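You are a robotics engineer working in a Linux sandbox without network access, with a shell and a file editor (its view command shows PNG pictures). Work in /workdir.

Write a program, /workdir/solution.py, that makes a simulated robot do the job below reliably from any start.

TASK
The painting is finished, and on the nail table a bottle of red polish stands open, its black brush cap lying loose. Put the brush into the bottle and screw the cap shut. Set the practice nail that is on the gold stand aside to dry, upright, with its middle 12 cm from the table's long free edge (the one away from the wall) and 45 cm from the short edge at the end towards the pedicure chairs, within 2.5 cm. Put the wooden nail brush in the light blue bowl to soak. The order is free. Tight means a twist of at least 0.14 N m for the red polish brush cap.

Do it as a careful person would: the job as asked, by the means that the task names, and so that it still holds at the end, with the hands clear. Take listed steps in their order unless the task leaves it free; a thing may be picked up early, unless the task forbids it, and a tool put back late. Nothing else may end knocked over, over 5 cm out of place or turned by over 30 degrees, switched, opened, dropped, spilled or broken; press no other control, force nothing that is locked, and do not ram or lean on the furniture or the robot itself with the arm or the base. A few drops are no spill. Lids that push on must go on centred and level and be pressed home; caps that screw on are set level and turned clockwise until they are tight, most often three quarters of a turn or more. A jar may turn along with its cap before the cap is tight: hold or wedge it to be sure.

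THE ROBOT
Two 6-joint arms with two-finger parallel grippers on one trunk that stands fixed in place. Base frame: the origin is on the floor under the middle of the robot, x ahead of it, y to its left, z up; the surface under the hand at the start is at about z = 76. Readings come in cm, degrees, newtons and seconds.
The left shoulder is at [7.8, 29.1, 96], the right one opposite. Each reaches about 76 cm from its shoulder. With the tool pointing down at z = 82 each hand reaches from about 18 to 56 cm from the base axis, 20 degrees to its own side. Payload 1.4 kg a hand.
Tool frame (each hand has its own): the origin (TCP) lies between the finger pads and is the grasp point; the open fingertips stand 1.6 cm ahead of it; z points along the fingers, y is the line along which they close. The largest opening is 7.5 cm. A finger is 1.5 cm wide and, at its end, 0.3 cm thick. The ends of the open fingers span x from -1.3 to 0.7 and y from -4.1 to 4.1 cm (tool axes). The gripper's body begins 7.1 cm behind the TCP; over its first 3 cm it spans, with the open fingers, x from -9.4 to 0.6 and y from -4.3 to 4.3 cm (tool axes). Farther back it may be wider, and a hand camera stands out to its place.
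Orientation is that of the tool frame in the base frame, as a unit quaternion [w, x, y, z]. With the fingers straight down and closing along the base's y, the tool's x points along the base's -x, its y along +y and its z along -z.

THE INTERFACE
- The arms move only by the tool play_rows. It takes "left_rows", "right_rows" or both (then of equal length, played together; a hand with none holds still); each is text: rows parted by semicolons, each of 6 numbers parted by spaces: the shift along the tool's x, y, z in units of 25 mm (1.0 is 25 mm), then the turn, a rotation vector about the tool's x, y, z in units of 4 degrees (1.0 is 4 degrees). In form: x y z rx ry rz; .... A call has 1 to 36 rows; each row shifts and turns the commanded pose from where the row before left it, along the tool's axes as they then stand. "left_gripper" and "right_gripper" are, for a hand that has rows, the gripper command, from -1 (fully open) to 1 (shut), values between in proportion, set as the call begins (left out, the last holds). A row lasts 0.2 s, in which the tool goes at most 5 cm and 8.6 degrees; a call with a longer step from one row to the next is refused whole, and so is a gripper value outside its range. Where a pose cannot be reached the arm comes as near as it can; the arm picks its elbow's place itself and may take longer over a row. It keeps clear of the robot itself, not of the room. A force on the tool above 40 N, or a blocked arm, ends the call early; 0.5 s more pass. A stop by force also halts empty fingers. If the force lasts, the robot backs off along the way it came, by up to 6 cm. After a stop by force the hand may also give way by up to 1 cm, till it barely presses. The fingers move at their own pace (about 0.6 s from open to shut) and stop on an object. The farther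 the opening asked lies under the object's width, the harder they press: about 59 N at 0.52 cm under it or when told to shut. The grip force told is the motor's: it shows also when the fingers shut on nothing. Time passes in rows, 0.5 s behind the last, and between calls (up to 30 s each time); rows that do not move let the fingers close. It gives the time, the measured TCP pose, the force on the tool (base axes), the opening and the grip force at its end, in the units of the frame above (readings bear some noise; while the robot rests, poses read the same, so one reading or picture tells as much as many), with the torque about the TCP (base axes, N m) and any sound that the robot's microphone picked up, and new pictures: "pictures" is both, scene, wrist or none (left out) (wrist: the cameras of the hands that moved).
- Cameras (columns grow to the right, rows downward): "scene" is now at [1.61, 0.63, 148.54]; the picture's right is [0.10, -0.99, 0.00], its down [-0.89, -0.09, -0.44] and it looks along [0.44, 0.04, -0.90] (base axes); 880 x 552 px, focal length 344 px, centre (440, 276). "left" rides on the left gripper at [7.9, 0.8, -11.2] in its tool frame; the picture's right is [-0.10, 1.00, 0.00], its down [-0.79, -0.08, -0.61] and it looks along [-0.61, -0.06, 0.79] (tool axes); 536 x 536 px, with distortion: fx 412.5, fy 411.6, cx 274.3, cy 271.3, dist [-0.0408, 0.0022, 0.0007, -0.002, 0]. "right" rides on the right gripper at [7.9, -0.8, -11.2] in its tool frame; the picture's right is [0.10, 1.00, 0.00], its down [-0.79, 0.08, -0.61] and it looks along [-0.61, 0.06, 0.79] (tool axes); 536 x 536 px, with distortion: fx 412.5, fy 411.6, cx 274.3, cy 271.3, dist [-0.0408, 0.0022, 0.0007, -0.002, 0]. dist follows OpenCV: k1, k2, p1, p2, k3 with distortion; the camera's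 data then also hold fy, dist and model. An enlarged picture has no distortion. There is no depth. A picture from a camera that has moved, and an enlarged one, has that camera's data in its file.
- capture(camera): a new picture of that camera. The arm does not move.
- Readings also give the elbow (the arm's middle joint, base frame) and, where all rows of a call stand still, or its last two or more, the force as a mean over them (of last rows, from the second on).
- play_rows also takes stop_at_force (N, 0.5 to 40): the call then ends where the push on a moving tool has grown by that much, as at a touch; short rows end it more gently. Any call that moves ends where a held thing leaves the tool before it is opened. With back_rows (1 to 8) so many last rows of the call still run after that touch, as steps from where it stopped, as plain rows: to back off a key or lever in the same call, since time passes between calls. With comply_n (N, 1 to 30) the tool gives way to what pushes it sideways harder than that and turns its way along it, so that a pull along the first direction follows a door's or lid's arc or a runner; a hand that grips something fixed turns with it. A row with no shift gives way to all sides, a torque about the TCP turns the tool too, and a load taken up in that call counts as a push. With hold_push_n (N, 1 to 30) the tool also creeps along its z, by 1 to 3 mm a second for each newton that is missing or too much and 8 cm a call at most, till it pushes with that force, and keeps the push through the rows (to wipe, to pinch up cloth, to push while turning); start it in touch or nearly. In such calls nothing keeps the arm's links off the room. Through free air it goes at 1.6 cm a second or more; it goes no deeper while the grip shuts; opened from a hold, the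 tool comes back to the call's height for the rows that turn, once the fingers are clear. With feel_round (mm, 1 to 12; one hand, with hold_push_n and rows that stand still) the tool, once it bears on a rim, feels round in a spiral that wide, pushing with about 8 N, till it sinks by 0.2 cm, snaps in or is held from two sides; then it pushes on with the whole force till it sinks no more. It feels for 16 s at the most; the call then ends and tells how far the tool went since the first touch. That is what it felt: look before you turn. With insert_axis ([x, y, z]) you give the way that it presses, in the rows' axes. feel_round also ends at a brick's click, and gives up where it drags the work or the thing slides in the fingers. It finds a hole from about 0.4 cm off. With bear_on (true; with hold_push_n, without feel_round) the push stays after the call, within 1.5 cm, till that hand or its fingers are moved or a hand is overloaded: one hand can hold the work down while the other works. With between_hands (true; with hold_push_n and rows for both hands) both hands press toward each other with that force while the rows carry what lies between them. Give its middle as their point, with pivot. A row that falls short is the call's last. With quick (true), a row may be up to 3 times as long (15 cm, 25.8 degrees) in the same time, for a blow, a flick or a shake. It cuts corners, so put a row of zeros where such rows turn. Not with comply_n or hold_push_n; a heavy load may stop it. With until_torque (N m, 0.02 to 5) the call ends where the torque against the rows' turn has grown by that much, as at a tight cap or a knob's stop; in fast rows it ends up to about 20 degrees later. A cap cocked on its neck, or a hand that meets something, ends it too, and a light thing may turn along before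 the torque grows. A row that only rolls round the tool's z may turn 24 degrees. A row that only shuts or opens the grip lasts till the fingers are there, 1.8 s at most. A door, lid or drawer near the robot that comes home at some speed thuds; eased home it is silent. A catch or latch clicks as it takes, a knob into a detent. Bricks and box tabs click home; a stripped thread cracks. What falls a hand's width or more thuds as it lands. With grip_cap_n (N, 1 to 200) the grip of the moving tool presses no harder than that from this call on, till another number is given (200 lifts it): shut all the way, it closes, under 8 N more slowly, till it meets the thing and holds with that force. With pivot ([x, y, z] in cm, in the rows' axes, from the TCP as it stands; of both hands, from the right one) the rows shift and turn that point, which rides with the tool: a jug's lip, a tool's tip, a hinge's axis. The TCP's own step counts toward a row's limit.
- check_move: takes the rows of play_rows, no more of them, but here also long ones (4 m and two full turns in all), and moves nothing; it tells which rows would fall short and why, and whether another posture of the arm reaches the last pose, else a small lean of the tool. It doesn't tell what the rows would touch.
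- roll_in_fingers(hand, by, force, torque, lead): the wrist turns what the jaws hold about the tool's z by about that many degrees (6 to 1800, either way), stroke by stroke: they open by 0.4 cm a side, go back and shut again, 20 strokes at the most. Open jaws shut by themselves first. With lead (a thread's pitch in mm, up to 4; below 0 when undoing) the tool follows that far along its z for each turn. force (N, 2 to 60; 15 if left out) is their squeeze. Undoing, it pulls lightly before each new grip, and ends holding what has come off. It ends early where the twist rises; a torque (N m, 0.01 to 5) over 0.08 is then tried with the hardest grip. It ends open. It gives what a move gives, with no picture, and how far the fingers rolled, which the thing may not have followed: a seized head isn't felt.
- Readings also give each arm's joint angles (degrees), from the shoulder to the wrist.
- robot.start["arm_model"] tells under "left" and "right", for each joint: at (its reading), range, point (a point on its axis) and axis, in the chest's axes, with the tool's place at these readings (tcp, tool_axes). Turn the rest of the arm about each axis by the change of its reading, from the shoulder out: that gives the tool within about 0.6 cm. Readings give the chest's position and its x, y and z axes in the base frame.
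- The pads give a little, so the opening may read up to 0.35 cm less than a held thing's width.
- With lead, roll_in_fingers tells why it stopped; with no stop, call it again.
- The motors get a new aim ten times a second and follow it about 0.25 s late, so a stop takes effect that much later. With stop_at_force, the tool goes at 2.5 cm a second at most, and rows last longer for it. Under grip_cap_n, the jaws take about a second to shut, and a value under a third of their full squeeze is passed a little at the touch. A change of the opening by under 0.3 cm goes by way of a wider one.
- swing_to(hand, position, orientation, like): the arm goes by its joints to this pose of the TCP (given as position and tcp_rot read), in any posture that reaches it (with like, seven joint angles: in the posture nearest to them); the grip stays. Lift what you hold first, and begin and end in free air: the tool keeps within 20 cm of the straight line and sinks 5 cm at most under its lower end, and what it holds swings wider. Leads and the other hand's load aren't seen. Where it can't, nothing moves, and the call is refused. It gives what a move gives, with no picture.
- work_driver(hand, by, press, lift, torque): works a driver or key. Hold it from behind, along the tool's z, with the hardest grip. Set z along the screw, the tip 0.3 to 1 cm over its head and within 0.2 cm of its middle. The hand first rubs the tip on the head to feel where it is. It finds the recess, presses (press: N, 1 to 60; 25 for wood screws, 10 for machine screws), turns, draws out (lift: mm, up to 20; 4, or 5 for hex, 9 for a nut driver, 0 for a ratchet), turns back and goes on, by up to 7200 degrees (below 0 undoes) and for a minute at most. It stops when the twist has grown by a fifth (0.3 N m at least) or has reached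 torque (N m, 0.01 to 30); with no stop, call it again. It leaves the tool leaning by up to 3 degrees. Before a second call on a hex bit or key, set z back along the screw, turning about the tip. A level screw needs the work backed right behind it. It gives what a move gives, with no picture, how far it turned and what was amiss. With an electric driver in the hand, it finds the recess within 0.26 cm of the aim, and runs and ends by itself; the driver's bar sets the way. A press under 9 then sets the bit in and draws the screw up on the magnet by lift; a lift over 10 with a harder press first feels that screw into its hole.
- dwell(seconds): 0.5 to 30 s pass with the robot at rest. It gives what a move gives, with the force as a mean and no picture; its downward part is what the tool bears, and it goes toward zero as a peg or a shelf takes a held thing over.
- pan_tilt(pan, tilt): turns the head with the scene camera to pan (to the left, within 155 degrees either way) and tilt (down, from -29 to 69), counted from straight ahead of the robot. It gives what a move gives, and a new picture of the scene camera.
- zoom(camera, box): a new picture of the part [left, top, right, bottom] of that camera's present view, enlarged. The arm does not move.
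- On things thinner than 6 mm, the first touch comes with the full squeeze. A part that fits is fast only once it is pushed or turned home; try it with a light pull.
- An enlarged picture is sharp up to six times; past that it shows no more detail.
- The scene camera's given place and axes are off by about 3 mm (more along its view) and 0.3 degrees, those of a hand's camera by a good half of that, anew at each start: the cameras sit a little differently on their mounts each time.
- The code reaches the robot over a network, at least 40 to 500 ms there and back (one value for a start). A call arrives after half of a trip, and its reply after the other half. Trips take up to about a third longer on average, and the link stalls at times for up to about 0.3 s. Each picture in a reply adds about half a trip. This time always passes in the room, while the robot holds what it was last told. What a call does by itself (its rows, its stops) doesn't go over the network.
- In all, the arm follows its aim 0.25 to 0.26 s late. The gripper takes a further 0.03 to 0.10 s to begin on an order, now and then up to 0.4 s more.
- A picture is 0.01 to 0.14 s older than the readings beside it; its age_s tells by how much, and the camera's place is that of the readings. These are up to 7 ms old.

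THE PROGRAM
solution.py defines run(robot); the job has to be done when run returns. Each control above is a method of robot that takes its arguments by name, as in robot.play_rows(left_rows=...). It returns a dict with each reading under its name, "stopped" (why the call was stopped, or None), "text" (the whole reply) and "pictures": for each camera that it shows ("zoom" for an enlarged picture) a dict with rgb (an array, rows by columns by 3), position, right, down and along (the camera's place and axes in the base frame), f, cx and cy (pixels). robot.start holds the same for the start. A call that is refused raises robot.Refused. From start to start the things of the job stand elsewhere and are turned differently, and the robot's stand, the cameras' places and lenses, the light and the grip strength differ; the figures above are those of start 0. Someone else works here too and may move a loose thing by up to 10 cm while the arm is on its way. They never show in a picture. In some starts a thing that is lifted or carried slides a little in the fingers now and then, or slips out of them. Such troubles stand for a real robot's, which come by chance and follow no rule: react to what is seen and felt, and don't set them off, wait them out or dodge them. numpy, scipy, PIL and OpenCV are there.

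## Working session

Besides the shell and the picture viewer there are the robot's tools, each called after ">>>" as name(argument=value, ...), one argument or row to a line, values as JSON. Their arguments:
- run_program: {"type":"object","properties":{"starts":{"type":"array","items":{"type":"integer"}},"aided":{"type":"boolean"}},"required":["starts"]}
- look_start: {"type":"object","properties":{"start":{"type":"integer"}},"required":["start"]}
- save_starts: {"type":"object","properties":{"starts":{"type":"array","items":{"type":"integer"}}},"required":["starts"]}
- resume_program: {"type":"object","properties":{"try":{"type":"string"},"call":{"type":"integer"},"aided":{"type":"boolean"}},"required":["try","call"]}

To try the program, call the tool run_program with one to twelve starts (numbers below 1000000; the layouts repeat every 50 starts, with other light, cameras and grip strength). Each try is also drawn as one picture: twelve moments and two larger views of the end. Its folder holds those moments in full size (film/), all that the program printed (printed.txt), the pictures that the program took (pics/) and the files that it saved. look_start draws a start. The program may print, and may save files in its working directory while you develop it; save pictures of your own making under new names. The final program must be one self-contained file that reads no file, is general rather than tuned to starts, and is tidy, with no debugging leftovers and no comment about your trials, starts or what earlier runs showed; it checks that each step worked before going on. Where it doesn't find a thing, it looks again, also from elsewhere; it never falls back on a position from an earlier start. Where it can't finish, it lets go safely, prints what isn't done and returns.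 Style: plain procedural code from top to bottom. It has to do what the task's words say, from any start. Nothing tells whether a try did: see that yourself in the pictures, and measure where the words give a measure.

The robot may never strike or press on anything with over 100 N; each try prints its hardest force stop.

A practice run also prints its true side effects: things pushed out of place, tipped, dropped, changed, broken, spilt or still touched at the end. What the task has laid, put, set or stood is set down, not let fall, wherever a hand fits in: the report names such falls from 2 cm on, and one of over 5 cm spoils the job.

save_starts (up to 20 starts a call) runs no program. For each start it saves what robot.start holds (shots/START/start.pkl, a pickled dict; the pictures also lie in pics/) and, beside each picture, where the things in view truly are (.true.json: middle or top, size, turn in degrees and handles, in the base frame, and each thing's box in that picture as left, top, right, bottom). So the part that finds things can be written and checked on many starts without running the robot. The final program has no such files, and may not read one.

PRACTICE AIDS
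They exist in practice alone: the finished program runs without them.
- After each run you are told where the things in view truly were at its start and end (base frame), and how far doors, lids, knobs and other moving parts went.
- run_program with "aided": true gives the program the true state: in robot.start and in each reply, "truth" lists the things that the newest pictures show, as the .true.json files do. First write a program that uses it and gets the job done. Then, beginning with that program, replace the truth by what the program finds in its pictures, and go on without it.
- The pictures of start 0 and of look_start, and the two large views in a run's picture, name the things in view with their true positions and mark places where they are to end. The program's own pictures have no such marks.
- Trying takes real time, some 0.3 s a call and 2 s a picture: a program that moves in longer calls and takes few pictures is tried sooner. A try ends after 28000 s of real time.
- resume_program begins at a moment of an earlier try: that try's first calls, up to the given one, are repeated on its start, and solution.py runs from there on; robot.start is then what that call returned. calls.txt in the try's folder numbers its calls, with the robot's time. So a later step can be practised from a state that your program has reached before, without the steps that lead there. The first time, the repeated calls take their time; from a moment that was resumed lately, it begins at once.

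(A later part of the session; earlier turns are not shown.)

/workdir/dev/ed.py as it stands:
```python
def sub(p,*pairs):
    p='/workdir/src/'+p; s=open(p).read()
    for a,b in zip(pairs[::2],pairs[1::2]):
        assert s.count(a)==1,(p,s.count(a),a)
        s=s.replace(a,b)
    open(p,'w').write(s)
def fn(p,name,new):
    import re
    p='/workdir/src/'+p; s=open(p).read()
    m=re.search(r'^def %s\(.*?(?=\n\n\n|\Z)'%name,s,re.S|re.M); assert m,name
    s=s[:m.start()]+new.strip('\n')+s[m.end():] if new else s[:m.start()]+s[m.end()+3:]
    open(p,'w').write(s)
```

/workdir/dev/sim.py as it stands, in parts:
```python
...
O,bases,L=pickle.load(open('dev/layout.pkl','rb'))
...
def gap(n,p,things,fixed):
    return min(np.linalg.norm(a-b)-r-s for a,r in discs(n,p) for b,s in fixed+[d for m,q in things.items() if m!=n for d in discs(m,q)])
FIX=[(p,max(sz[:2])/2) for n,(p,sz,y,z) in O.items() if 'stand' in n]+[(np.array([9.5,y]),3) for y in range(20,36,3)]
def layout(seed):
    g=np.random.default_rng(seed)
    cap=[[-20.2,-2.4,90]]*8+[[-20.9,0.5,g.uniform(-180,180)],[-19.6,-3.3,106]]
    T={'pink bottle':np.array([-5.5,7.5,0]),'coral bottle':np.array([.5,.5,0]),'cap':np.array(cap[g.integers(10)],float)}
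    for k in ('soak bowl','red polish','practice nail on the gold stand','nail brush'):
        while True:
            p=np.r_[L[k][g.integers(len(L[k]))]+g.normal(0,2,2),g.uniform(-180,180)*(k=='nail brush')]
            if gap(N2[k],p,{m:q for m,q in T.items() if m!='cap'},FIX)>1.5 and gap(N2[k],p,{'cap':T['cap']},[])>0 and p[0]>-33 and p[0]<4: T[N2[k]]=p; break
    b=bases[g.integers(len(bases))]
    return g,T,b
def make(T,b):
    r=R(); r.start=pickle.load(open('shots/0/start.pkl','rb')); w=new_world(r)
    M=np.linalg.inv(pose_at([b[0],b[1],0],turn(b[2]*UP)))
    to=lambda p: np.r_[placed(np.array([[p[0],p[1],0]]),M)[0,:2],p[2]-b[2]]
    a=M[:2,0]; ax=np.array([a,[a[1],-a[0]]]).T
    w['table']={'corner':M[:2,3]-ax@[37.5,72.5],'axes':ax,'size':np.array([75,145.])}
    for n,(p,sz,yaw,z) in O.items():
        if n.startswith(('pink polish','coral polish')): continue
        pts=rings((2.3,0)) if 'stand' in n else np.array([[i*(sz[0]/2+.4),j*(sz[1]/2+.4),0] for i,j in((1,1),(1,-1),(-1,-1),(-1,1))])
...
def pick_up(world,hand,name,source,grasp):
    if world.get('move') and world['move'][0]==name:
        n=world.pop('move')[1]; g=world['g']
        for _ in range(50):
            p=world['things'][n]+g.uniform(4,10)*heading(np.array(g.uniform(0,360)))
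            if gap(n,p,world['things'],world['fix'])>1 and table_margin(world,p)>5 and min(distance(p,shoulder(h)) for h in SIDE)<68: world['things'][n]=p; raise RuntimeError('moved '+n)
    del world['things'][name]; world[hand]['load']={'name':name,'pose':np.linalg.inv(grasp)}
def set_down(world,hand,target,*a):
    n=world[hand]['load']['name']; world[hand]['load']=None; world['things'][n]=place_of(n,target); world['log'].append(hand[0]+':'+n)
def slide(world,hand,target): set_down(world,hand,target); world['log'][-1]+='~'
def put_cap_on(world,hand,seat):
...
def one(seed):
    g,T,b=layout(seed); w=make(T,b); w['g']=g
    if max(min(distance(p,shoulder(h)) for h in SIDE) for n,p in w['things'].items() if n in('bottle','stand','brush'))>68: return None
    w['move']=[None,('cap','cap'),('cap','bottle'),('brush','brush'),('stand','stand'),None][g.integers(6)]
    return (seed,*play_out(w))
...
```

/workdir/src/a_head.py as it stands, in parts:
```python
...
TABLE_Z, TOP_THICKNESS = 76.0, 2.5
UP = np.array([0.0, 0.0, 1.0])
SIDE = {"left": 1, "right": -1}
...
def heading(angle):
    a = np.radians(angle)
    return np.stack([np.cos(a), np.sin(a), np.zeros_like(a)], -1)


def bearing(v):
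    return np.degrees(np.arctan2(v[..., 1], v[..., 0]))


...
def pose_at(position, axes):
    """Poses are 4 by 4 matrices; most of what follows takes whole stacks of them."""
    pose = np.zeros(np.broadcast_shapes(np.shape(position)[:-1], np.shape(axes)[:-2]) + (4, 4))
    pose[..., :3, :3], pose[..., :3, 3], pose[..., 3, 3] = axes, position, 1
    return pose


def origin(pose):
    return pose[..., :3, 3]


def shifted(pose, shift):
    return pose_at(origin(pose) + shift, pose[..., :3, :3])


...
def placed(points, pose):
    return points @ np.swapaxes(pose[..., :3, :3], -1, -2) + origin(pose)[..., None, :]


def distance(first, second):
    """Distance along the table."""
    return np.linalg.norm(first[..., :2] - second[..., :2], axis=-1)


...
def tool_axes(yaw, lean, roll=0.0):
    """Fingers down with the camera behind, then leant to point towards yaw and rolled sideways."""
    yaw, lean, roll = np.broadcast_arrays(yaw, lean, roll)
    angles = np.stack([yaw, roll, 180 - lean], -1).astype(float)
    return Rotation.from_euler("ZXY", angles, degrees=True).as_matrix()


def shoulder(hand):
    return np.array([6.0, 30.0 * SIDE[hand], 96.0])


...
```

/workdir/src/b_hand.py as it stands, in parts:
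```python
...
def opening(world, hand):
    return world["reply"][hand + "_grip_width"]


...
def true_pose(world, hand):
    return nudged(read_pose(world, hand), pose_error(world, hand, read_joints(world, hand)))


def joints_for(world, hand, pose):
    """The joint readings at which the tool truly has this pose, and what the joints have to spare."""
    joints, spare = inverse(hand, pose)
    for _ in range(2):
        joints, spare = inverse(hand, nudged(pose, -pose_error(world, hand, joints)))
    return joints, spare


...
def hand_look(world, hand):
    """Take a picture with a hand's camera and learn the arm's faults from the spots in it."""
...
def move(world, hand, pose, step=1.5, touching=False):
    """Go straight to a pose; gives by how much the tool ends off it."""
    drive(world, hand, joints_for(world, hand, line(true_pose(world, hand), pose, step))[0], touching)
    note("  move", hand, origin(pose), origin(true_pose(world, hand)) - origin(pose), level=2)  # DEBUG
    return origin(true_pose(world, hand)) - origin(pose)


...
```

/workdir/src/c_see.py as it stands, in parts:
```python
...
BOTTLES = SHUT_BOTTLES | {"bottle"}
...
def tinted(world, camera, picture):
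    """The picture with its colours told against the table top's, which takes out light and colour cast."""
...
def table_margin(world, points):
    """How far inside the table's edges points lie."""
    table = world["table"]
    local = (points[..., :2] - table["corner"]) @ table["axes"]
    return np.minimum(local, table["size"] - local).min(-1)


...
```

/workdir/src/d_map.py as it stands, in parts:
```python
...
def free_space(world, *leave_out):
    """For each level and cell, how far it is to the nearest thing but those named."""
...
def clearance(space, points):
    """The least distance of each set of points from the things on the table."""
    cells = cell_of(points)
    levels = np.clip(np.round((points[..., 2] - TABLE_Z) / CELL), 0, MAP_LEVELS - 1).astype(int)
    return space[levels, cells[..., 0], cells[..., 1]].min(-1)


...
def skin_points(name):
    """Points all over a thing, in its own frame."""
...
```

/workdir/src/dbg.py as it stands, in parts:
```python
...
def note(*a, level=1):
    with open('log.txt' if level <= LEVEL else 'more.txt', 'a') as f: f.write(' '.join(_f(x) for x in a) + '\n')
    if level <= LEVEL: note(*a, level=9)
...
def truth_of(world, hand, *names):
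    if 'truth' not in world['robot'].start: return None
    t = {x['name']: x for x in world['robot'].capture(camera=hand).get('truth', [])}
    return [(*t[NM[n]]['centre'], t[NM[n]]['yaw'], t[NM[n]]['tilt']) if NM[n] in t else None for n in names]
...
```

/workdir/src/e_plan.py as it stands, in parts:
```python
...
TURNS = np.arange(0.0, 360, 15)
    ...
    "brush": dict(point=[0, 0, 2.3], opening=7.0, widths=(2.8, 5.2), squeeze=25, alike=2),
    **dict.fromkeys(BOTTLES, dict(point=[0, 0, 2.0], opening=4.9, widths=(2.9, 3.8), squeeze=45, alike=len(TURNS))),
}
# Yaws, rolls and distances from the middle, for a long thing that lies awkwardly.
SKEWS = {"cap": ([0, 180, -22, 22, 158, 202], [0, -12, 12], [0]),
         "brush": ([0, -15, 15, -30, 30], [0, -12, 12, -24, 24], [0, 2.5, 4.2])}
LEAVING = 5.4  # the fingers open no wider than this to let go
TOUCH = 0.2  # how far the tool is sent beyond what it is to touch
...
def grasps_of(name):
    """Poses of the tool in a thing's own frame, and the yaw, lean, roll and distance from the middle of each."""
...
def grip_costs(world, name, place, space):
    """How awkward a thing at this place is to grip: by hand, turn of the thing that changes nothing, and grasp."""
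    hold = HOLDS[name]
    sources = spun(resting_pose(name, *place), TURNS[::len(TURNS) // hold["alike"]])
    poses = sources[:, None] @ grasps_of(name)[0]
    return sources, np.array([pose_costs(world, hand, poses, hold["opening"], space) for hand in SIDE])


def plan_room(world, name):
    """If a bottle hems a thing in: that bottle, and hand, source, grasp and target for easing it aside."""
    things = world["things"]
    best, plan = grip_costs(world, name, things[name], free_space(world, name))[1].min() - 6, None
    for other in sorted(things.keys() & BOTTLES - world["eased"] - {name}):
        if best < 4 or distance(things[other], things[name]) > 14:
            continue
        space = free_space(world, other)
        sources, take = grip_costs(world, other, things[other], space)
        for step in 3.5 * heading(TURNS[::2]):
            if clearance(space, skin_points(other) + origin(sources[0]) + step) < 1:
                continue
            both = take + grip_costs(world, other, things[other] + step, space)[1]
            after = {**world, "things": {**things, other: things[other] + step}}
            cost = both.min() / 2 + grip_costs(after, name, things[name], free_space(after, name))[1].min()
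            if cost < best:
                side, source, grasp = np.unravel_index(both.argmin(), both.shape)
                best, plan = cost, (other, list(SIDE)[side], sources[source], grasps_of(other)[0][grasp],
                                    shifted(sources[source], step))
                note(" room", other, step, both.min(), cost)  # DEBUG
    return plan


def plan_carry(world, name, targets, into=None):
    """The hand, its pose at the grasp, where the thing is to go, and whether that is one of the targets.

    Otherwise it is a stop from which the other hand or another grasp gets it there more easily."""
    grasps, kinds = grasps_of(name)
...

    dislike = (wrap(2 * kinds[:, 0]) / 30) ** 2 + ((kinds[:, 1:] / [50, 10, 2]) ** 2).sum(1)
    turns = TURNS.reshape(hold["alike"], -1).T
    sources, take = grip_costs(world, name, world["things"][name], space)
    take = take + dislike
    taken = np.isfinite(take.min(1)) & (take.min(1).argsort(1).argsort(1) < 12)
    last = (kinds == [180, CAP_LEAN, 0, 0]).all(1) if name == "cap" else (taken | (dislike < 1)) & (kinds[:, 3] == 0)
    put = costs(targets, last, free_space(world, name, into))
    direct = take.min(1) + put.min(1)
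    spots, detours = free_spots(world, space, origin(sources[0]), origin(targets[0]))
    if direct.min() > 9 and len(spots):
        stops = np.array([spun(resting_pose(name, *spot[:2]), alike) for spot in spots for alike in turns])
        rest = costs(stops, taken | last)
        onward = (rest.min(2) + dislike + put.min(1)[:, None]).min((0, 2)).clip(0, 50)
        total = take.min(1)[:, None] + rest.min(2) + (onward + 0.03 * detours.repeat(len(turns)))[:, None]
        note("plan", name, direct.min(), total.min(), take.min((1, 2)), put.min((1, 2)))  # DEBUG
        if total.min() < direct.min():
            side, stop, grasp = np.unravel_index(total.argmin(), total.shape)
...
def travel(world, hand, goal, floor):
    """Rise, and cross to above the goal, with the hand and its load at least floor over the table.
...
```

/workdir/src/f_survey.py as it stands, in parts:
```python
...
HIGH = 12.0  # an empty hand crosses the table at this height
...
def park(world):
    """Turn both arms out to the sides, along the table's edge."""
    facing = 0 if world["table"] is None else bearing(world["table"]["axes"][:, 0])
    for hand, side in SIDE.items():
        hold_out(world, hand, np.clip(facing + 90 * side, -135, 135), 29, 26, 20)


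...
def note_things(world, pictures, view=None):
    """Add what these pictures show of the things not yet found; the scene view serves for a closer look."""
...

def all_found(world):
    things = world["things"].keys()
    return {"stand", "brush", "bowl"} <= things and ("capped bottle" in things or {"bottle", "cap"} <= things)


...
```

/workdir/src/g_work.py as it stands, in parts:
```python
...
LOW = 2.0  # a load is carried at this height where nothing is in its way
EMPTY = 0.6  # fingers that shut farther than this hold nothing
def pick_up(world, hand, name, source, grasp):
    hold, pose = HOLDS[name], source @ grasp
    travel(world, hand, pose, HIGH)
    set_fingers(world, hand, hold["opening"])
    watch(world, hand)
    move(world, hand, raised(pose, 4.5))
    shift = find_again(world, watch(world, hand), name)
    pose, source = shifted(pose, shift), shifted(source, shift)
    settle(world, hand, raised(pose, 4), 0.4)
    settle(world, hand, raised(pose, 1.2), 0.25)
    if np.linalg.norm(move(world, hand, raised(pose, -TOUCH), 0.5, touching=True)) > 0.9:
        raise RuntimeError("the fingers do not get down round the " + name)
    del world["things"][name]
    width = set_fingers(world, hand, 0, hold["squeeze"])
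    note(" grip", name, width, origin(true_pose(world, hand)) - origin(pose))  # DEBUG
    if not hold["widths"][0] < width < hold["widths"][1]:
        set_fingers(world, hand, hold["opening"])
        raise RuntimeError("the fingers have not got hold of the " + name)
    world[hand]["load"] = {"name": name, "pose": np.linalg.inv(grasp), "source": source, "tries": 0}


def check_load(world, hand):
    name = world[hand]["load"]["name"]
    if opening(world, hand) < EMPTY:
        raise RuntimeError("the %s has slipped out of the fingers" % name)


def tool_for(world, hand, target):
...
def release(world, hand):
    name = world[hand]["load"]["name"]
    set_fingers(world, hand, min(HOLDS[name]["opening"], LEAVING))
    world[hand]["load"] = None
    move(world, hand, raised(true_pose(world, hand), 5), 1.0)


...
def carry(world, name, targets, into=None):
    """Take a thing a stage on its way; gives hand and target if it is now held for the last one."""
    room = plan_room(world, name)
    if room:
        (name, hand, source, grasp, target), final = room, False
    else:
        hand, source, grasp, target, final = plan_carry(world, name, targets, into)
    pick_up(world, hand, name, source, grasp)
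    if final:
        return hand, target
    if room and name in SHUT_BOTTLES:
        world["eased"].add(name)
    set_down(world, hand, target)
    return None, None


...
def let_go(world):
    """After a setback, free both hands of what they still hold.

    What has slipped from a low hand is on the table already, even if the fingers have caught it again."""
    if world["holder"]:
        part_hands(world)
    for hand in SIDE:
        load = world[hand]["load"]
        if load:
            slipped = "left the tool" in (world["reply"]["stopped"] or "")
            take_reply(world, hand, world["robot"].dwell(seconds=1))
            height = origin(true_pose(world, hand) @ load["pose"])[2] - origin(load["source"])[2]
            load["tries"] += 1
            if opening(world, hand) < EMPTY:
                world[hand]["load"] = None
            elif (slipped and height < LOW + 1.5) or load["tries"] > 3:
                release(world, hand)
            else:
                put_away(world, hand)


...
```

View /workdir/pics/a.png

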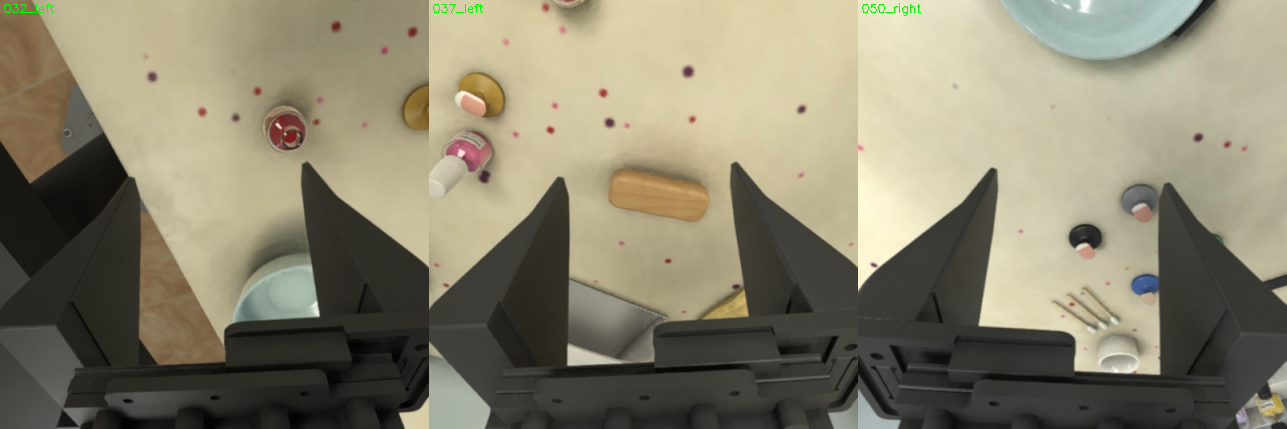

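```bash
cd /workdir; cp -r src dev/src_v2; cat > /tmp/ed4.py <<'EOF'
exec(open('/workdir/dev/ed.py').read())
sub('e_plan.py',
'''    **dict.fromkeys(BOTTLES,''','''    "bowl": dict(point=[0, 6.5, 5.4], opening=3.8, widths=(0.15, 2.2), squeeze=10, alike=len(TURNS)),
    **dict.fromkeys(BOTTLES,''',
'''# Yaws, rolls and distances from the middle, for a long thing that lies awkwardly.''','''# Yaws, rolls and distances from the middle, where the fingers have a choice of them.''',
'''[0, 2.5, 4.2])}''','''[0, 2.5, 4.2]),
         "bowl": ([0, 180], [0], [0])}''',
'''LEAVING = 5.4''','''EASE = 3.7  # what is in the way is slid aside by no more than this
LEAVING = 5.4''')
fn('e_plan.py','plan_room','''
def plan_room(world, name):
    """If a bottle or the bowl hems a thing in: that neighbour, and hand, source, grasp and step to ease it aside."""
    things, place = world["things"], world["things"][name]
    neighbours = [other for other in sorted(things.keys() & (BOTTLES | {"bowl"}) - world["eased"] - {name})
                  if distance(things[other], place) < 14]
    best, plan = min(grip_costs(world, name, place, free_space(world, name))[1].min(), 60) - 6, None
    if best < 4 or grip_costs(world, name, place, free_space(world, name, *neighbours))[1].min() > best:
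        return None
    for other in neighbours:
        space, start = free_space(world, other), things[other]
        sources, take = grip_costs(world, other, start, space)
        for step in EASE * heading(TURNS[::2]):
            skins = placed(skin_points(other), shifted(sources[0], np.outer([0, 0.5, 1], step)))
            before, midway, after = clearance(space, skins)
            if after < 1 or midway < min(before, 1) or table_margin(world, start + step) < 5:
                continue
            way = np.max([take, *[grip_costs(world, other, start + part * step, space)[1] for part in (0.5, 1)]], 0)
            eased = {**world, "things": {**things, other: start + step}}
            closeness = distance(start, place) / distance(start + step, place)  # counts if this alone frees no grasp
            cost = way.min() + min(grip_costs(eased, name, place, free_space(eased, name))[1].min(), 60 * closeness)
            if cost < best:
                side, source, grasp = np.unravel_index(way.argmin(), way.shape)
                best, plan = cost, (other, list(SIDE)[side], sources[source], grasps_of(other)[0][grasp], step)
                note(" room", other, step, way.min(), cost)  # DEBUG
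    return plan
''')
sub('e_plan.py','''    direct = take.min(1) + put.min(1)
''','''    if np.isinf(put.min()):
        raise RuntimeError("neither hand can bring the %s to its place" % name)
    direct = take.min(1) + put.min(1)
''')
fn('g_work.py','carry','''
def ease_aside(world, name, hand, source, grasp, step):
    """Slide a thing a little way along the table; only the open bottle may be moved more than once."""
    pick_up(world, hand, name, source, grasp)
    world["eased"] |= {name} - {"bottle"}
    goal = shifted(true_pose(world, hand), step - TOUCH * UP)
    miss = move(world, hand, goal, 0.3, touching=True)
    move(world, hand, shifted(goal, -miss * [1, 1, 0]), 0.3, touching=True)
    note(" eased", name, miss, origin(true_pose(world, hand)) - origin(goal), truth_of(world, hand, name if name in NM else "bottle"))  # DEBUG
    release(world, hand)


def carry(world, name, targets, into=None):
    """Take a thing a stage on its way; gives hand and target if it is now held for the last one."""
    room = plan_room(world, name)
    if room:
        ease_aside(world, *room)
        return None, None
    hand, source, grasp, target, final = plan_carry(world, name, targets, into)
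    pick_up(world, hand, name, source, grasp)
    if final:
        return hand, target
    set_down(world, hand, target)
    return None, None
''')
sub('g_work.py','''            if opening(world, hand) < EMPTY:
                world[hand]["load"] = None
            elif (slipped and height < LOW + 1.5) or load["tries"] > 3:
''','''            if opening(world, hand) < EMPTY and load["name"] != "bowl":
                world[hand]["load"] = None
            elif load["sliding"] or (slipped and height < LOW + 1.5) or load["tries"] > 3:
''','''"source": source, "tries": 0}''','''"source": source, "sliding": False, "tries": 0}''',
'''    world["eased"] |= {name} - {"bottle"}
''','''    world[hand]["load"]["sliding"] = True
    world["eased"] |= {name} - {"bottle"}
''','''and load["name"] != "bowl":''','''and not load["sliding"]:''')
sub('f_survey.py','''def all_found(world):''','''def look_behind(world, place):
    """Pictures from either side of what a thing at this place hides from the scene camera."""
    hidden = np.r_[place[:2], TABLE_Z] + 11 * heading(bearing(place))
    pictures = []
    for hand, side in SIDE.items():
        yaw = bearing(place) - 90 * side
        poses = pose_at(hidden + (HIGH + 2) * (UP - heading(yaw)), tool_axes(yaw, 0, [0, -15, 15, -30, 30]))
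        for pose in poses[joints_for(world, hand, poses)[1] > 3][:1]:
            travel(world, hand, pose, HIGH + 2)
            pictures.append(tinted(world, hand, hand_look(world, hand)))
            park(world)
    return pictures


def all_found(world):''','''    for hand in SIDE:
        if not all_found(world):
            note_things(world, look_from_hand''','''    if not all_found(world) and "bowl" in world["things"]:
        note_things(world, look_behind(world, world["things"]["bowl"]))
    for hand in SIDE:
        if not all_found(world):
            note_things(world, look_from_hand''')
EOF
python3 /tmp/ed4.py
python3 - <<'EOF'
s=open('/workdir/dev/sim.py').read()
s=s.replace("def slide(world,hand,target): set_down(world,hand,target); world['log'][-1]+='~'","def ease_aside(world,name,hand,source,grasp,step): world['things'][name]=world['things'][name]+step; world['eased']|={name}-{'bottle'}; world['log'].append(hand[0]+':~'+name)")
s=s.replace("""    b=bases[g.integers(len(bases))]
""","""    b=bases[g.integers(len(bases))]
    if seed>=1000:
        n=['bowl','bottle','stand','pink bottle'][seed//1000-1]
        for _ in range(20000):
            if n=='pink bottle': T['cap'][:2]=T[n][:2]+g.normal(0,4,2)
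            else:
                T['cap'][:2]=[-20.3,g.uniform(-3.5,1)]; T[n][:2]=L[NM[n]][g.integers(49)]+g.normal(0,2.5,2)
            T['cap'][2]=g.uniform(-180,180) if seed%2 else g.uniform(80,120)
            if 0<gap('cap',T['cap'],{n:T[n]},[])<0.5 and gap(n,T[n],T,FIX)>0 and gap('cap',T['cap'],T,FIX)>0: break
""")
s=s.replace("if n in('bottle','stand','brush'))>68: return None","if n in('bottle','stand','brush','cap'))>67 or not 20<min(distance(w['things']['bowl'],shoulder(h)) for h in SIDE)<62: return None")
open('/workdir/dev/sim.py','w').write(s)
EOF
time python3 dev/sim.py 1000-1020
```

```text
1000 ok !moved bottle r:cap r:ON r:capped bottle SCREW r:capped bottle l:brush r:brush r:stand
1001 ok r:cap r:ON SCREW !moved brush l:brush r:stand
1002 ok !moved cap l:cap l:ON l:capped bottle SCREW l:capped bottle l:brush r:brush l:stand
1003 ok l:cap l:ON SCREW !moved brush r:brush l:stand
1004 ok r:cap l:cap l:ON SCREW l:brush l:stand
1005 ok r:~bowl r:cap r:ON SCREW r:brush r:~pink bottle l:stand
1006 ok !moved cap l:cap l:ON l:capped bottle SCREW l:capped bottle l:brush r:brush r:stand
1007 ok l:~bowl !moved bottle r:ON l:capped bottle SCREW l:capped bottle l:brush l:stand
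1009 ok !moved cap r:ON SCREW l:brush l:stand
1010 ok r:cap r:ON l:capped bottle SCREW l:capped bottle l:brush l:stand
1011 ok r:cap r:ON SCREW l:brush r:brush l:stand
1012 ok l:cap l:ON SCREW !moved brush l:brush l:stand
1013 ok !moved bottle l:cap l:ON SCREW l:brush l:stand
1014 ok !moved cap l:cap l:ON l:capped bottle SCREW l:capped bottle l:brush r:brush r:stand l:stand
1015 ok l:~bowl r:ON l:capped bottle SCREW l:capped bottle l:brush l:stand
1016 ok l:cap l:ON l:capped bottle SCREW l:capped bottle l:brush r:brush l:stand
1017 ok l:ON l:capped bottle SCREW l:capped bottle l:brush r:stand
1019 ok l:ON l:capped bottle SCREW l:capped bottle l:brush r:brush l:stand
18 failed 0 mean stages 7.111111111111111
real	0m44.147s
user	1m20.060s
sys	0m3.243s
```

```bash
cd /workdir; wc -l src/* solution.py; cat dev/final.sh dev/mk.sh; ls; ls dev
```

```text
   236 src/a_head.py
   227 src/b_hand.py
   271 src/c_see.py
   110 src/d_map.py
    37 src/dbg.py
   207 src/e_plan.py
   187 src/f_survey.py
   444 src/g_work.py
    52 src/z_run.py
  1670 solution.py
  3441 total
#!/bin/bash
cd /workdir; cat src/a_head.py $(ls src/[b-z]_*.py) | grep -v '# DEBUG' > solution.py; python3 -m py_compile solution.py
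awk 'length > 120 {print FILENAME": "FNR": "length}' solution.py
#!/bin/bash
# mk.sh [experiment.py] : all sources + debug helpers (+ an experiment's run)
cd /workdir; cat src/a_head.py src/dbg.py $(ls src/[b-z]_*.py) "$@" > solution.py; python3 -m py_compile solution.py
__pycache__
dev
pics
runs
shots
solution.py
src
start0
calres.pkl
caps.py
e1.py
e2.py
e3.py
e4.py
e5.py
e6.py
e7.py
e8.py
e9.py
e_capon.py
ed.py
exp_common.py
fake.py
final.sh
final_v1.py
final_v2.py
layout.pkl
lg.sh
lib0.py
lib1.py
load.py
mk.sh
mont.py
raw.py
sights.py
sim.py
sim0.pkl
simv.py
sm.sh
src_old
src_press
src_v2
survey_prog.py
t1.py
t_block.py
t_cap.py
t_dab.py
t_find.py
t_hov.py
t_lay.py
t_map.py
t_reach.py
t_see.py
t_see2.py
t_sight.py
t_take.py
t_tw.py
t_two.py
t_two2.py
tab.py
tab.txt
tab2.py
```

```bash
cd /workdir; cat src/a_head* src/b_hand*
```

```text
"""Screw the red polish shut, put the nail brush to soak and set the practice nail aside to dry.

The work goes in stages. Before each one the things are found anew in the pictures, which also shows
whether the last stage worked. The arms' readings are only roughly true, so each hand is steered by
comparing the spots of polish that its camera sees on the table with those that the scene camera sees.
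"""
import itertools

import cv2
import numpy as np
from scipy import ndimage
from scipy.optimize import least_squares
from scipy.spatial.transform import Rotation

# Lengths are in cm and angles in degrees, in the base frame unless said otherwise.
TABLE_Z, TOP_THICKNESS = 76.0, 2.5
UP = np.array([0.0, 0.0, 1.0])
SIDE = {"left": 1, "right": -1}
OTHER = {"left": "right", "right": "left"}

JOINT_LOW = np.array([-148.0, -88, 2, -88, 2, -118])
JOINT_HIGH = np.array([173.0, 118, 175, 88, 178, 118])
JOINT_STICK = np.array([0.13, 0.55, 0.45, 0.28, 0.28, 0.25])  # how far friction holds a joint back
UPPER_ARM, FOREARM, FOREARM_BEND, WRIST, HAND, CRANK = 26.4, 25.22, 13.76, 7.4, 16.64, 4.41


# ---------------------------------------------------------------- geometry

def unit(v):
    return v / np.linalg.norm(v, axis=-1, keepdims=True)


def turn(vector):
    """Rotation matrix of a rotation vector."""
    return Rotation.from_rotvec(np.radians(vector)).as_matrix()


def turn_between(first, second):
    """Rotation vector, in the first pose's axes, that leads to the second pose."""
    return np.degrees(Rotation.from_matrix(first[:3, :3].T @ second[:3, :3]).as_rotvec())


def heading(angle):
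    a = np.radians(angle)
    return np.stack([np.cos(a), np.sin(a), np.zeros_like(a)], -1)


def bearing(v):
    return np.degrees(np.arctan2(v[..., 1], v[..., 0]))


def wrap(angle):
    return (angle + 180) % 360 - 180


def pose_at(position, axes):
    """Poses are 4 by 4 matrices; most of what follows takes whole stacks of them."""
    pose = np.zeros(np.broadcast_shapes(np.shape(position)[:-1], np.shape(axes)[:-2]) + (4, 4))
    pose[..., :3, :3], pose[..., :3, 3], pose[..., 3, 3] = axes, position, 1
    return pose


def origin(pose):
    return pose[..., :3, 3]


def shifted(pose, shift):
    return pose_at(origin(pose) + shift, pose[..., :3, :3])


def raised(pose, height):
    return shifted(pose, np.multiply.outer(height, UP))


def spun(pose, angles):
    """The pose turned about the vertical through its origin."""
    return pose_at(origin(pose), turn(np.multiply.outer(angles, UP)) @ pose[..., :3, :3])


def nudged(pose, error):
    """The pose shifted by an error's first three numbers and turned by its last three."""
    return pose_at(origin(pose) + error[..., :3], turn(error[..., 3:]) @ pose[..., :3, :3])


def placed(points, pose):
    return points @ np.swapaxes(pose[..., :3, :3], -1, -2) + origin(pose)[..., None, :]


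def distance(first, second):
    """Distance along the table."""
    return np.linalg.norm(first[..., :2] - second[..., :2], axis=-1)


# ---------------------------------------------------------------- the arms' build

def tool_axes(yaw, lean, roll=0.0):
    """Fingers down with the camera behind, then leant to point towards yaw and rolled sideways."""
    yaw, lean, roll = np.broadcast_arrays(yaw, lean, roll)
    angles = np.stack([yaw, roll, 180 - lean], -1).astype(float)
    return Rotation.from_euler("ZXY", angles, degrees=True).as_matrix()


def shoulder(hand):
    return np.array([6.0, 30.0 * SIDE[hand], 96.0])


def forward(hand, joints):
    """The tool's pose, and a point and the axis of each joint, as the motors read them."""
    side, q = SIDE[hand], np.radians(joints).T[..., None]
    out, across = heading(-side * joints[..., 0]), heading(90 - side * joints[..., 0])
    pitches = [q[1], q[1] + q[2] - np.radians(FOREARM_BEND), q[1:4].sum(0), q[1:4].sum(0) + np.pi / 2]
    upper, fore, link, back = [np.sin(a) * out + np.cos(a) * UP for a in pitches]
    links = np.stack([0 * out, 2 * out, UPPER_ARM * upper, FOREARM * fore, WRIST * link, 0 * out], -2)
    points = shoulder(hand) + np.cumsum(links, -2)
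    z = np.sin(q[4]) * link - side * np.cos(q[4]) * across
    x = np.cos(q[5]) * back - side * np.sin(q[5]) * np.cross(z, back)
    hinges = np.stack([0 * out - side * UP, across, across, across, -side * back, -side * z], -2)
    return pose_at(points[..., 5, :] + HAND * z + CRANK * x, np.stack([x, np.cross(z, x), z], -1)), points, hinges


def inverse(hand, pose):
    """Joint angles for a pose of the tool, and how many degrees the tightest joint has to spare."""
    side, x, z = SIDE[hand], pose[..., :3, 0], pose[..., :3, 2]
    wrist = origin(pose) - HAND * z - CRANK * x - shoulder(hand)
    azimuth = bearing(wrist)
    out = heading(azimuth)
    pitch = np.arctan2((z * out).sum(-1), z[..., 2]) % (2 * np.pi)
    sway = np.arcsin(np.clip((z * heading(azimuth + 90)).sum(-1), -1, 1))
    ahead = np.hypot(wrist[..., 0], wrist[..., 1]) - 2 - WRIST * np.sin(pitch)
    above = wrist[..., 2] - WRIST * np.cos(pitch)
    a, b = UPPER_ARM, FOREARM
    slack = a + b - np.hypot(ahead, above)
    span = a + b - np.maximum(slack, 0.2)
    lift = np.arctan2(ahead, above) - np.arccos(np.clip((a * a + span ** 2 - b * b) / (2 * a * span), -1, 1))
    elbow = np.arccos(np.clip((span ** 2 - a * a - b * b) / (2 * a * b), -1, 1)) + np.radians(FOREARM_BEND)
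    back = np.cos(pitch)[..., None] * out - np.sin(pitch)[..., None] * UP
    spin = np.arctan2((np.cross(back, x) * z).sum(-1), (back * x).sum(-1))
    joints = np.degrees(np.stack([-side * np.radians(azimuth), lift, elbow, pitch - lift - elbow,
                                  np.pi / 2 + side * sway, -side * spin], -1))
    return joints, np.minimum(np.minimum(joints - JOINT_LOW, JOINT_HIGH - joints).min(-1), 5 * slack - 3)


# ---------------------------------------------------------------- pictures

def camera_axes(picture):
    return np.stack([picture["right"], picture["down"], picture["along"]], 1)


def project(picture, points):
    local = (np.asarray(points, float) - picture["position"]) @ camera_axes(picture)
    depth = np.maximum(local[..., 2], 1e-3)
    x, y = np.clip(local[..., 0] / depth, -9, 9), np.clip(local[..., 1] / depth, -9, 9)
    if "dist" in picture:
        k1, k2, p1, p2 = picture["dist"][:4]
        r = np.minimum(x * x + y * y, 2)
        gain = 1 + k1 * r + k2 * r * r
        x, y = (x * gain + 2 * p1 * x * y + p2 * (r + 2 * x * x),
                y * gain + 2 * p2 * x * y + p1 * (r + 2 * y * y))
    return np.stack([picture["cx"] + picture["f"] * x, picture["cy"] + picture.get("fy", picture["f"]) * y], -1)


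def sight_lines(picture, pixels):
    lens = np.array([[picture["f"], 0, picture["cx"]], [0, picture.get("fy", picture["f"]), picture["cy"]], [0, 0, 1]])
    flat = cv2.undistortPoints(np.asarray(pixels, float).reshape(-1, 1, 2), lens,
                               np.asarray(picture.get("dist", np.zeros(5)), float)).reshape(-1, 2)
    return unit(np.c_[flat, np.ones(len(flat))] @ camera_axes(picture).T)


def on_table(picture, pixels, height=0.0):
    """Where the pixels' sight lines meet the level at this height over the table."""
    lines = sight_lines(picture, pixels)
    reach = (picture["position"][2] - TABLE_Z - height) / np.maximum(-lines[:, 2], 0.05)
    return picture["position"] + lines * reach[:, None]


def in_frame(picture, pixels, border=1):
    rows, columns = picture["rgb"].shape[:2]
    return ((pixels > border) & (pixels < np.array([columns, rows]) - 1 - border)).all(-1)


def grid_points(corner, shape, scale):
    rows, columns = np.indices(shape) / scale
    return np.stack([corner[0] + rows, corner[1] + columns, np.full(shape, TABLE_Z)], -1)


def top_view(picture, corner, shape, scale):
    """The picture laid onto the table's level (rows along x, columns along y), and where it covers it."""
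    pixels = project(picture, grid_points(corner, shape, scale)).astype(np.float32)
    seen = in_frame(picture, pixels)
    return cv2.remap(picture["rgb"], pixels, None, cv2.INTER_LINEAR) * seen[..., None], seen


def find_spots(picture, farthest):
    """Spots of polish on the table: x, y, size and two colour ratios of each."""
    rows, columns = picture["rgb"].shape[:2]
    lines = sight_lines(picture, [[u, v] for u in np.linspace(0, columns, 5) for v in np.linspace(0, rows, 5)])
    reach = np.minimum((picture["position"][2] - TABLE_Z) / np.maximum(-lines[:, 2], 0.3), farthest)
    cover = (picture["position"] + lines * reach[:, None])[:, :2]
    corner, scale, half = cover.min(0), 10, 11
    view, _ = top_view(picture, corner, tuple((np.ptp(cover, axis=0) * scale).astype(int) + 1), scale)
    ground = cv2.medianBlur(view, 27).astype(np.float32) + 2
    ratio = (cv2.GaussianBlur(view.astype(np.float32), (0, 0), 0.8) + 2) / ground
    count, labels, stats, middles = cv2.connectedComponentsWithStats((ratio[..., 1] < 0.88).astype(np.uint8))
    offsets = np.mgrid[-half:half + 1, -half:half + 1] / scale
    radii = np.hypot(*offsets)
    spots = []
    for label in range(1, count):
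        radius = np.sqrt(stats[label, 4] / np.pi) / scale
        column, row = np.round(middles[label]).astype(int)
        window = np.s_[max(row - half, 0):row + half + 1, max(column - half, 0):column + half + 1]
        own = labels[window] == label
        if not 0.13 < radius < 0.7 or own.shape != radii.shape or own.sum() < 5 or ground[row, column, 1] < 50:
            continue
        dark = 1 - ratio[window][..., 1]
        rim = ratio[window][(radii > radius + 0.2) & (radii < radius + 0.45)]
        weight = np.maximum(dark - 0.3 * dark[own].max(), 1e-6) * own
        weight /= weight.sum()
        colour = 1 - (ratio[window] * weight[..., None]).sum((0, 1))
        narrow, wide = np.linalg.eigvalsh(np.cov(offsets[:, own], aweights=weight[own]))
        if dark[own].max() > 0.18 and wide < 3 * narrow and colour[1] - colour[0] > 0.06 \
                and np.percentile(abs(rim - 1), 95) < 0.12:
            place = corner + np.array([row, column]) / scale + (offsets * weight).sum((1, 2))
            size = np.sqrt(max(dark[radii < radius + 0.2].sum(), 1)) / scale
            spots.append([*place, size, colour[0] / colour[1], colour[2] / colour[1]])
    return np.array(spots).reshape(-1, 5)


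def enlarge(world, camera, picture, point, times):
    """An enlarged picture round a point; the picture tells how that camera stands now."""
    size = np.array(picture["rgb"].shape[1::-1], float)
    half = size / times / 2
    middle = np.clip(project(picture, point), half, size - half)
    box = [int(round(v)) for v in np.r_[middle - half, middle + half]]
    return world["robot"].zoom(camera=camera, box=box)["pictures"]["zoom"]


# ---------------------------------------------------------------- where the hands truly are

def read_joints(world, hand):
    return np.delete(np.array(world["reply"][hand + "_joint angles"], float), 2)


def read_pose(world, hand):
    w, x, y, z = world["reply"][hand + "_tcp_rot"]
    return pose_at(world["reply"][hand + "_position"], Rotation.from_quat([x, y, z, w]).as_matrix())


def opening(world, hand):
    return world["reply"][hand + "_grip_width"]


def error_basis(hand, joints):
    """Shift and turn of the tool for a typical amount of each fault that an arm may have.

    The first six faults stand for whatever holds only near the present posture."""
    pose, points, hinges = forward(hand, joints)
    tcp, z = origin(pose)[..., None, :], pose[..., :3, 2]
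    point, hinge = np.moveaxis(points, -2, 0), np.moveaxis(hinges, -2, 0)
    base = np.broadcast_to(np.eye(3), pose[..., :3, :3].shape)

    def about(axes, pivots):
        return np.concatenate([np.radians(np.cross(axes, tcp - pivots)), axes], -1)

    def mount(axes, pivot, shift, twist):
        slides = np.concatenate([axes, 0 * axes], -1)
        return np.concatenate([shift * slides, twist * about(axes, pivot[..., None, :])], -2)

    weights = [(1, 15, (point[1] + point[2]) / 2), (2, 10, (point[2] + point[3]) / 2), (2, 5, point[3]),
               (3, 4.5, point[4]), (4, 7, point[4] + 7 * z)]
    torque = sum(newtons / 100 * (np.arange(6) <= link) * (np.cross(UP, at[..., None, :] - points) * hinges).sum(-1)
                 for link, newtons, at in weights)
    by_joint = about(hinges, points)
    return np.swapaxes(np.concatenate([
        mount(base, origin(pose), 0.1, 0.15),
        by_joint * 0.7,
        (by_joint * (torque * [0, 0.1, 0.1, 0.5, 0.5, 0])[..., None])[..., 1:5, :],
        (by_joint * 0.15 * np.tanh(torque / 0.05)[..., None])[..., 3:5, :],
        mount(np.stack([hinge[4], np.cross(z, hinge[4]), z], -2), point[4] + HAND * z, 0.4, 3.0),
        mount(np.stack([hinge[4], hinge[3], np.cross(hinge[4], hinge[3])], -2), point[4], 0.8, 2.0),
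        mount(np.swapaxes(pose[..., :3, :3], -1, -2), origin(pose), 0.2, 0.3),
        mount(base, np.array([45, 0, TABLE_Z]), 0.5, 0.3)], -2), -1, -2)


def pose_error(world, hand, joints):
    return error_basis(hand, joints) @ world[hand]["faults"]


def true_pose(world, hand):
    return nudged(read_pose(world, hand), pose_error(world, hand, read_joints(world, hand)))


def joints_for(world, hand, pose):
    """The joint readings at which the tool truly has this pose, and what the joints have to spare."""
    joints, spare = inverse(hand, pose)
    for _ in range(2):
        joints, spare = inverse(hand, nudged(pose, -pose_error(world, hand, joints)))
    return joints, spare


def displaced(picture, read, error):
    """A hand camera's picture, taken at this read pose, with its place corrected by the tool's error."""
    camera = nudged(read, error) @ np.linalg.inv(read) @ pose_at(picture["position"], camera_axes(picture))
    return {**picture, **dict(zip(("right", "down", "along", "position"), camera[:3].T))}


def match_spots(spots, slopes, spread, known):
    """The likeliest pairing of spots in a picture with the known ones, and its log-likelihood."""
    unlike = (np.log(spots[:, None, 2] / known[None, :, 2]) / 0.2) ** 2 \
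        + (((spots[:, None, 3:] - known[None, :, 3:]) / 0.15) ** 2).sum(-1)

    def rate(shift, doubt):
        blur = slopes @ doubt @ slopes.transpose(0, 2, 1) + np.eye(2) * 0.12 ** 2
        gap = known[None, :, :2] - (spots[:, :2] + slopes @ shift)[:, None]
        far = np.einsum("nmi,nij,nmj->nm", gap, np.linalg.inv(blur), gap)
        return 4.4 - 0.5 * (far + unlike + np.log(np.linalg.det(blur))[:, None]), blur, gap

    first = rate(np.zeros(6), spread)[0]
    best = (0.0, [], np.zeros(6))
    for seed in np.argsort(-first.ravel())[:20]:
        shift, doubt, pairs, total = np.zeros(6), spread, [], 0.0
        while True:
            gain, blur, gap = rate(shift, doubt)
            for i, j in pairs:
                gain[i], gain[:, j] = -1, -1
            i, j = np.unravel_index(gain.argmax() if pairs else seed, gain.shape)
            if gain[i, j] < (0 if pairs else -12):
                break
            blend = doubt @ slopes[i].T @ np.linalg.inv(blur[i])
            shift, doubt = shift + blend @ gap[i, j], doubt - blend @ slopes[i] @ doubt
            pairs, total = pairs + [(i, j)], total + gain[i, j]
        if total > best[0]:
            best = (total, pairs, shift)
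    return best


def hand_look(world, hand):
    """Take a picture with a hand's camera and learn the arm's faults from the spots in it."""
    arm = world[hand]
    picture = world["robot"].capture(camera=hand)["pictures"][hand]
    read = read_pose(world, hand)
    basis = error_basis(hand, read_joints(world, hand))
    error, spread = basis @ arm["faults"], basis @ arm["doubt"] @ basis.T
    guess = displaced(picture, read, error)
    spots = find_spots(guess, 55)
    if len(spots) < 2 or len(world["spots"]) < 2:
        return guess
    pixels = project(guess, np.c_[spots[:, :2], np.full(len(spots), TABLE_Z)])

    def places(shift):
        return on_table(displaced(picture, read, error + shift), pixels)[:, :2]

    slopes = np.stack([(places(0.1 * step) - spots[:, :2]) / 0.1 for step in np.eye(6)], -1)
    likelihood, pairs, shift = match_spots(spots, slopes, 2 * spread, world["spots"])
    if likelihood < 8:
        return guess
    seen, known = np.array(pairs).T
    stiffness = np.linalg.inv(spread)
    root = np.linalg.cholesky(stiffness).T
    fit = least_squares(lambda s: np.r_[(places(s)[seen] - world["spots"][known, :2]).ravel() / 0.04, root @ s],
                        shift, loss="soft_l1", f_scale=2)
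    blend = arm["doubt"] @ basis.T @ stiffness
    left = np.linalg.inv(fit.jac[:-6].T @ fit.jac[:-6] + stiffness)
    arm["faults"] = arm["faults"] + blend @ fit.x
    arm["doubt"] = arm["doubt"] - blend @ (spread - left) @ blend.T
    note("look", hand, len(spots), len(pairs), likelihood, fit.x, error + fit.x)  # DEBUG
    return displaced(picture, read, error + fit.x)


# ---------------------------------------------------------------- moving

def take_reply(world, hand, reply):
    """Keep a reply's readings; what was learnt for the last posture fades as the arm leaves it."""
    arm, before = world[hand], read_joints(world, hand)
    world["reply"] = reply
    kept = np.ones(len(arm["faults"]))
    kept[:6] = 0.95 * np.exp(-abs(read_joints(world, hand) - before).max() / 40)
    arm["faults"] = kept * arm["faults"]
    arm["doubt"] = arm["doubt"] * np.outer(kept, kept) + np.diag(1 - kept ** 2)


def play(world, hand, aims, **options):
    """Send the motors through these joint angles."""
    arm = world[hand]
    aims = np.vstack([arm["aim"], aims])
    poses = forward(hand, aims)[0]
    rows = []
    for start, end in zip(poses, poses[1:]):
        shift, twist = origin(end) - origin(start), turn_between(start, end)
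        parts = int(max(np.linalg.norm(shift) / 4.8, np.linalg.norm(twist) / 8.3)) + 1
        for part in range(parts):
            row = np.r_[shift @ start[:3, :3] @ turn(twist * part / parts) / 2.5, twist / 4] / parts
            rows.append(" ".join("%.5f" % value for value in row))
    for first in range(0, len(rows), 36):
        reply = world["robot"].play_rows(**{hand + "_rows": ";".join(rows[first:first + 36])}, **options)
        take_reply(world, hand, reply)
        if reply["stopped"] or "out of reach" in reply["text"]:
            note("STOP", hand, reply["stopped"], [l for l in reply["text"].split("\n") if "reach" in l], read_joints(world, hand))  # DEBUG
            arm.update(aim=read_joints(world, hand), drag=np.zeros(6), stopped=True)
            reason = (reply["stopped"] or "out of reach").split(";")[0]
            raise RuntimeError("the %s arm stopped short (%s)" % (hand, reason))
    arm["aim"] = aims[-1]


def restate_aim(world, hand):
    """A stop leaves the motors' aim unsure; in free air, give it anew as a whole pose."""
    pose = forward(hand, world[hand]["aim"])[0]
    world[hand]["stopped"] = False
    rotation = np.roll(Rotation.from_matrix(pose[:3, :3]).as_quat(), 1)
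    reply = world["robot"].swing_to(hand=hand, position=origin(pose).tolist(), orientation=rotation.tolist())
    take_reply(world, hand, reply)


def drive(world, hand, path, touching=False):
    """Lead the joints along a path of readings, aiming ahead by what friction and weight hold them back.

    Both are learnt from where the joints come to rest, unless the tool may be touching something."""
    arm, joints = world[hand], read_joints(world, hand)
    aims = []
    for goal in np.clip(path, JOINT_LOW + 1, JOINT_HIGH - 1):
        arm["drag"] = np.clip(arm["drag"] + (goal - joints) / 0.1, -1, 1)
        aims.append(np.clip(goal + arm["sag"] + arm["stick"] * arm["drag"], JOINT_LOW + 0.3, JOINT_HIGH - 0.3))
        joints = goal
    play(world, hand, aims)
    short = joints - read_joints(world, hand)
    note("   drive", hand, arm["drag"], short, arm["sag"], arm["stick"], level=3)  # DEBUG
    trace(world, hand, touching, path)  # DEBUG
    if not touching:
        short = np.clip(short, -0.7, 0.7)
        arm["sag"] = np.clip(arm["sag"] + 0.6 * short, -3, 3)
        arm["stick"] = np.clip(arm["stick"] + 0.3 * short * arm["drag"], 0.2 * JOINT_STICK, 2 * JOINT_STICK)


def line(start, end, step):
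    """Poses along the straight way between two poses, step cm or twice as many degrees apart."""
    shift, twist = origin(end) - origin(start), turn_between(start, end)
    count = int(max(np.linalg.norm(shift), np.linalg.norm(twist) / 2) / step) + 1
    shares = np.arange(1, count + 1)[:, None] / count
    return pose_at(origin(start) + shares * shift, start[:3, :3] @ turn(shares * twist))


def move(world, hand, pose, step=1.5, touching=False):
    """Go straight to a pose; gives by how much the tool ends off it."""
    drive(world, hand, joints_for(world, hand, line(true_pose(world, hand), pose, step))[0], touching)
    note("  move", hand, origin(pose), origin(true_pose(world, hand)) - origin(pose), level=2)  # DEBUG
    return origin(true_pose(world, hand)) - origin(pose)


def settle(world, hand, pose, within=0.15):
    """Go to a pose in free air, and correct the tool until it truly stands there."""
    for _ in range(4):
        miss = np.linalg.norm(move(world, hand, pose))
        if miss < within:
            return
    if miss > 1:
        raise RuntimeError("the %s hand does not get to its place" % hand)


def set_fingers(world, hand, width, force=200):
    command = float(np.clip(1 - 2 * width / 7.5, -1, 1))
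    play(world, hand, [world[hand]["aim"]] * 4, grip_cap_n=force, **{hand + "_gripper": command})
    return opening(world, hand)
```

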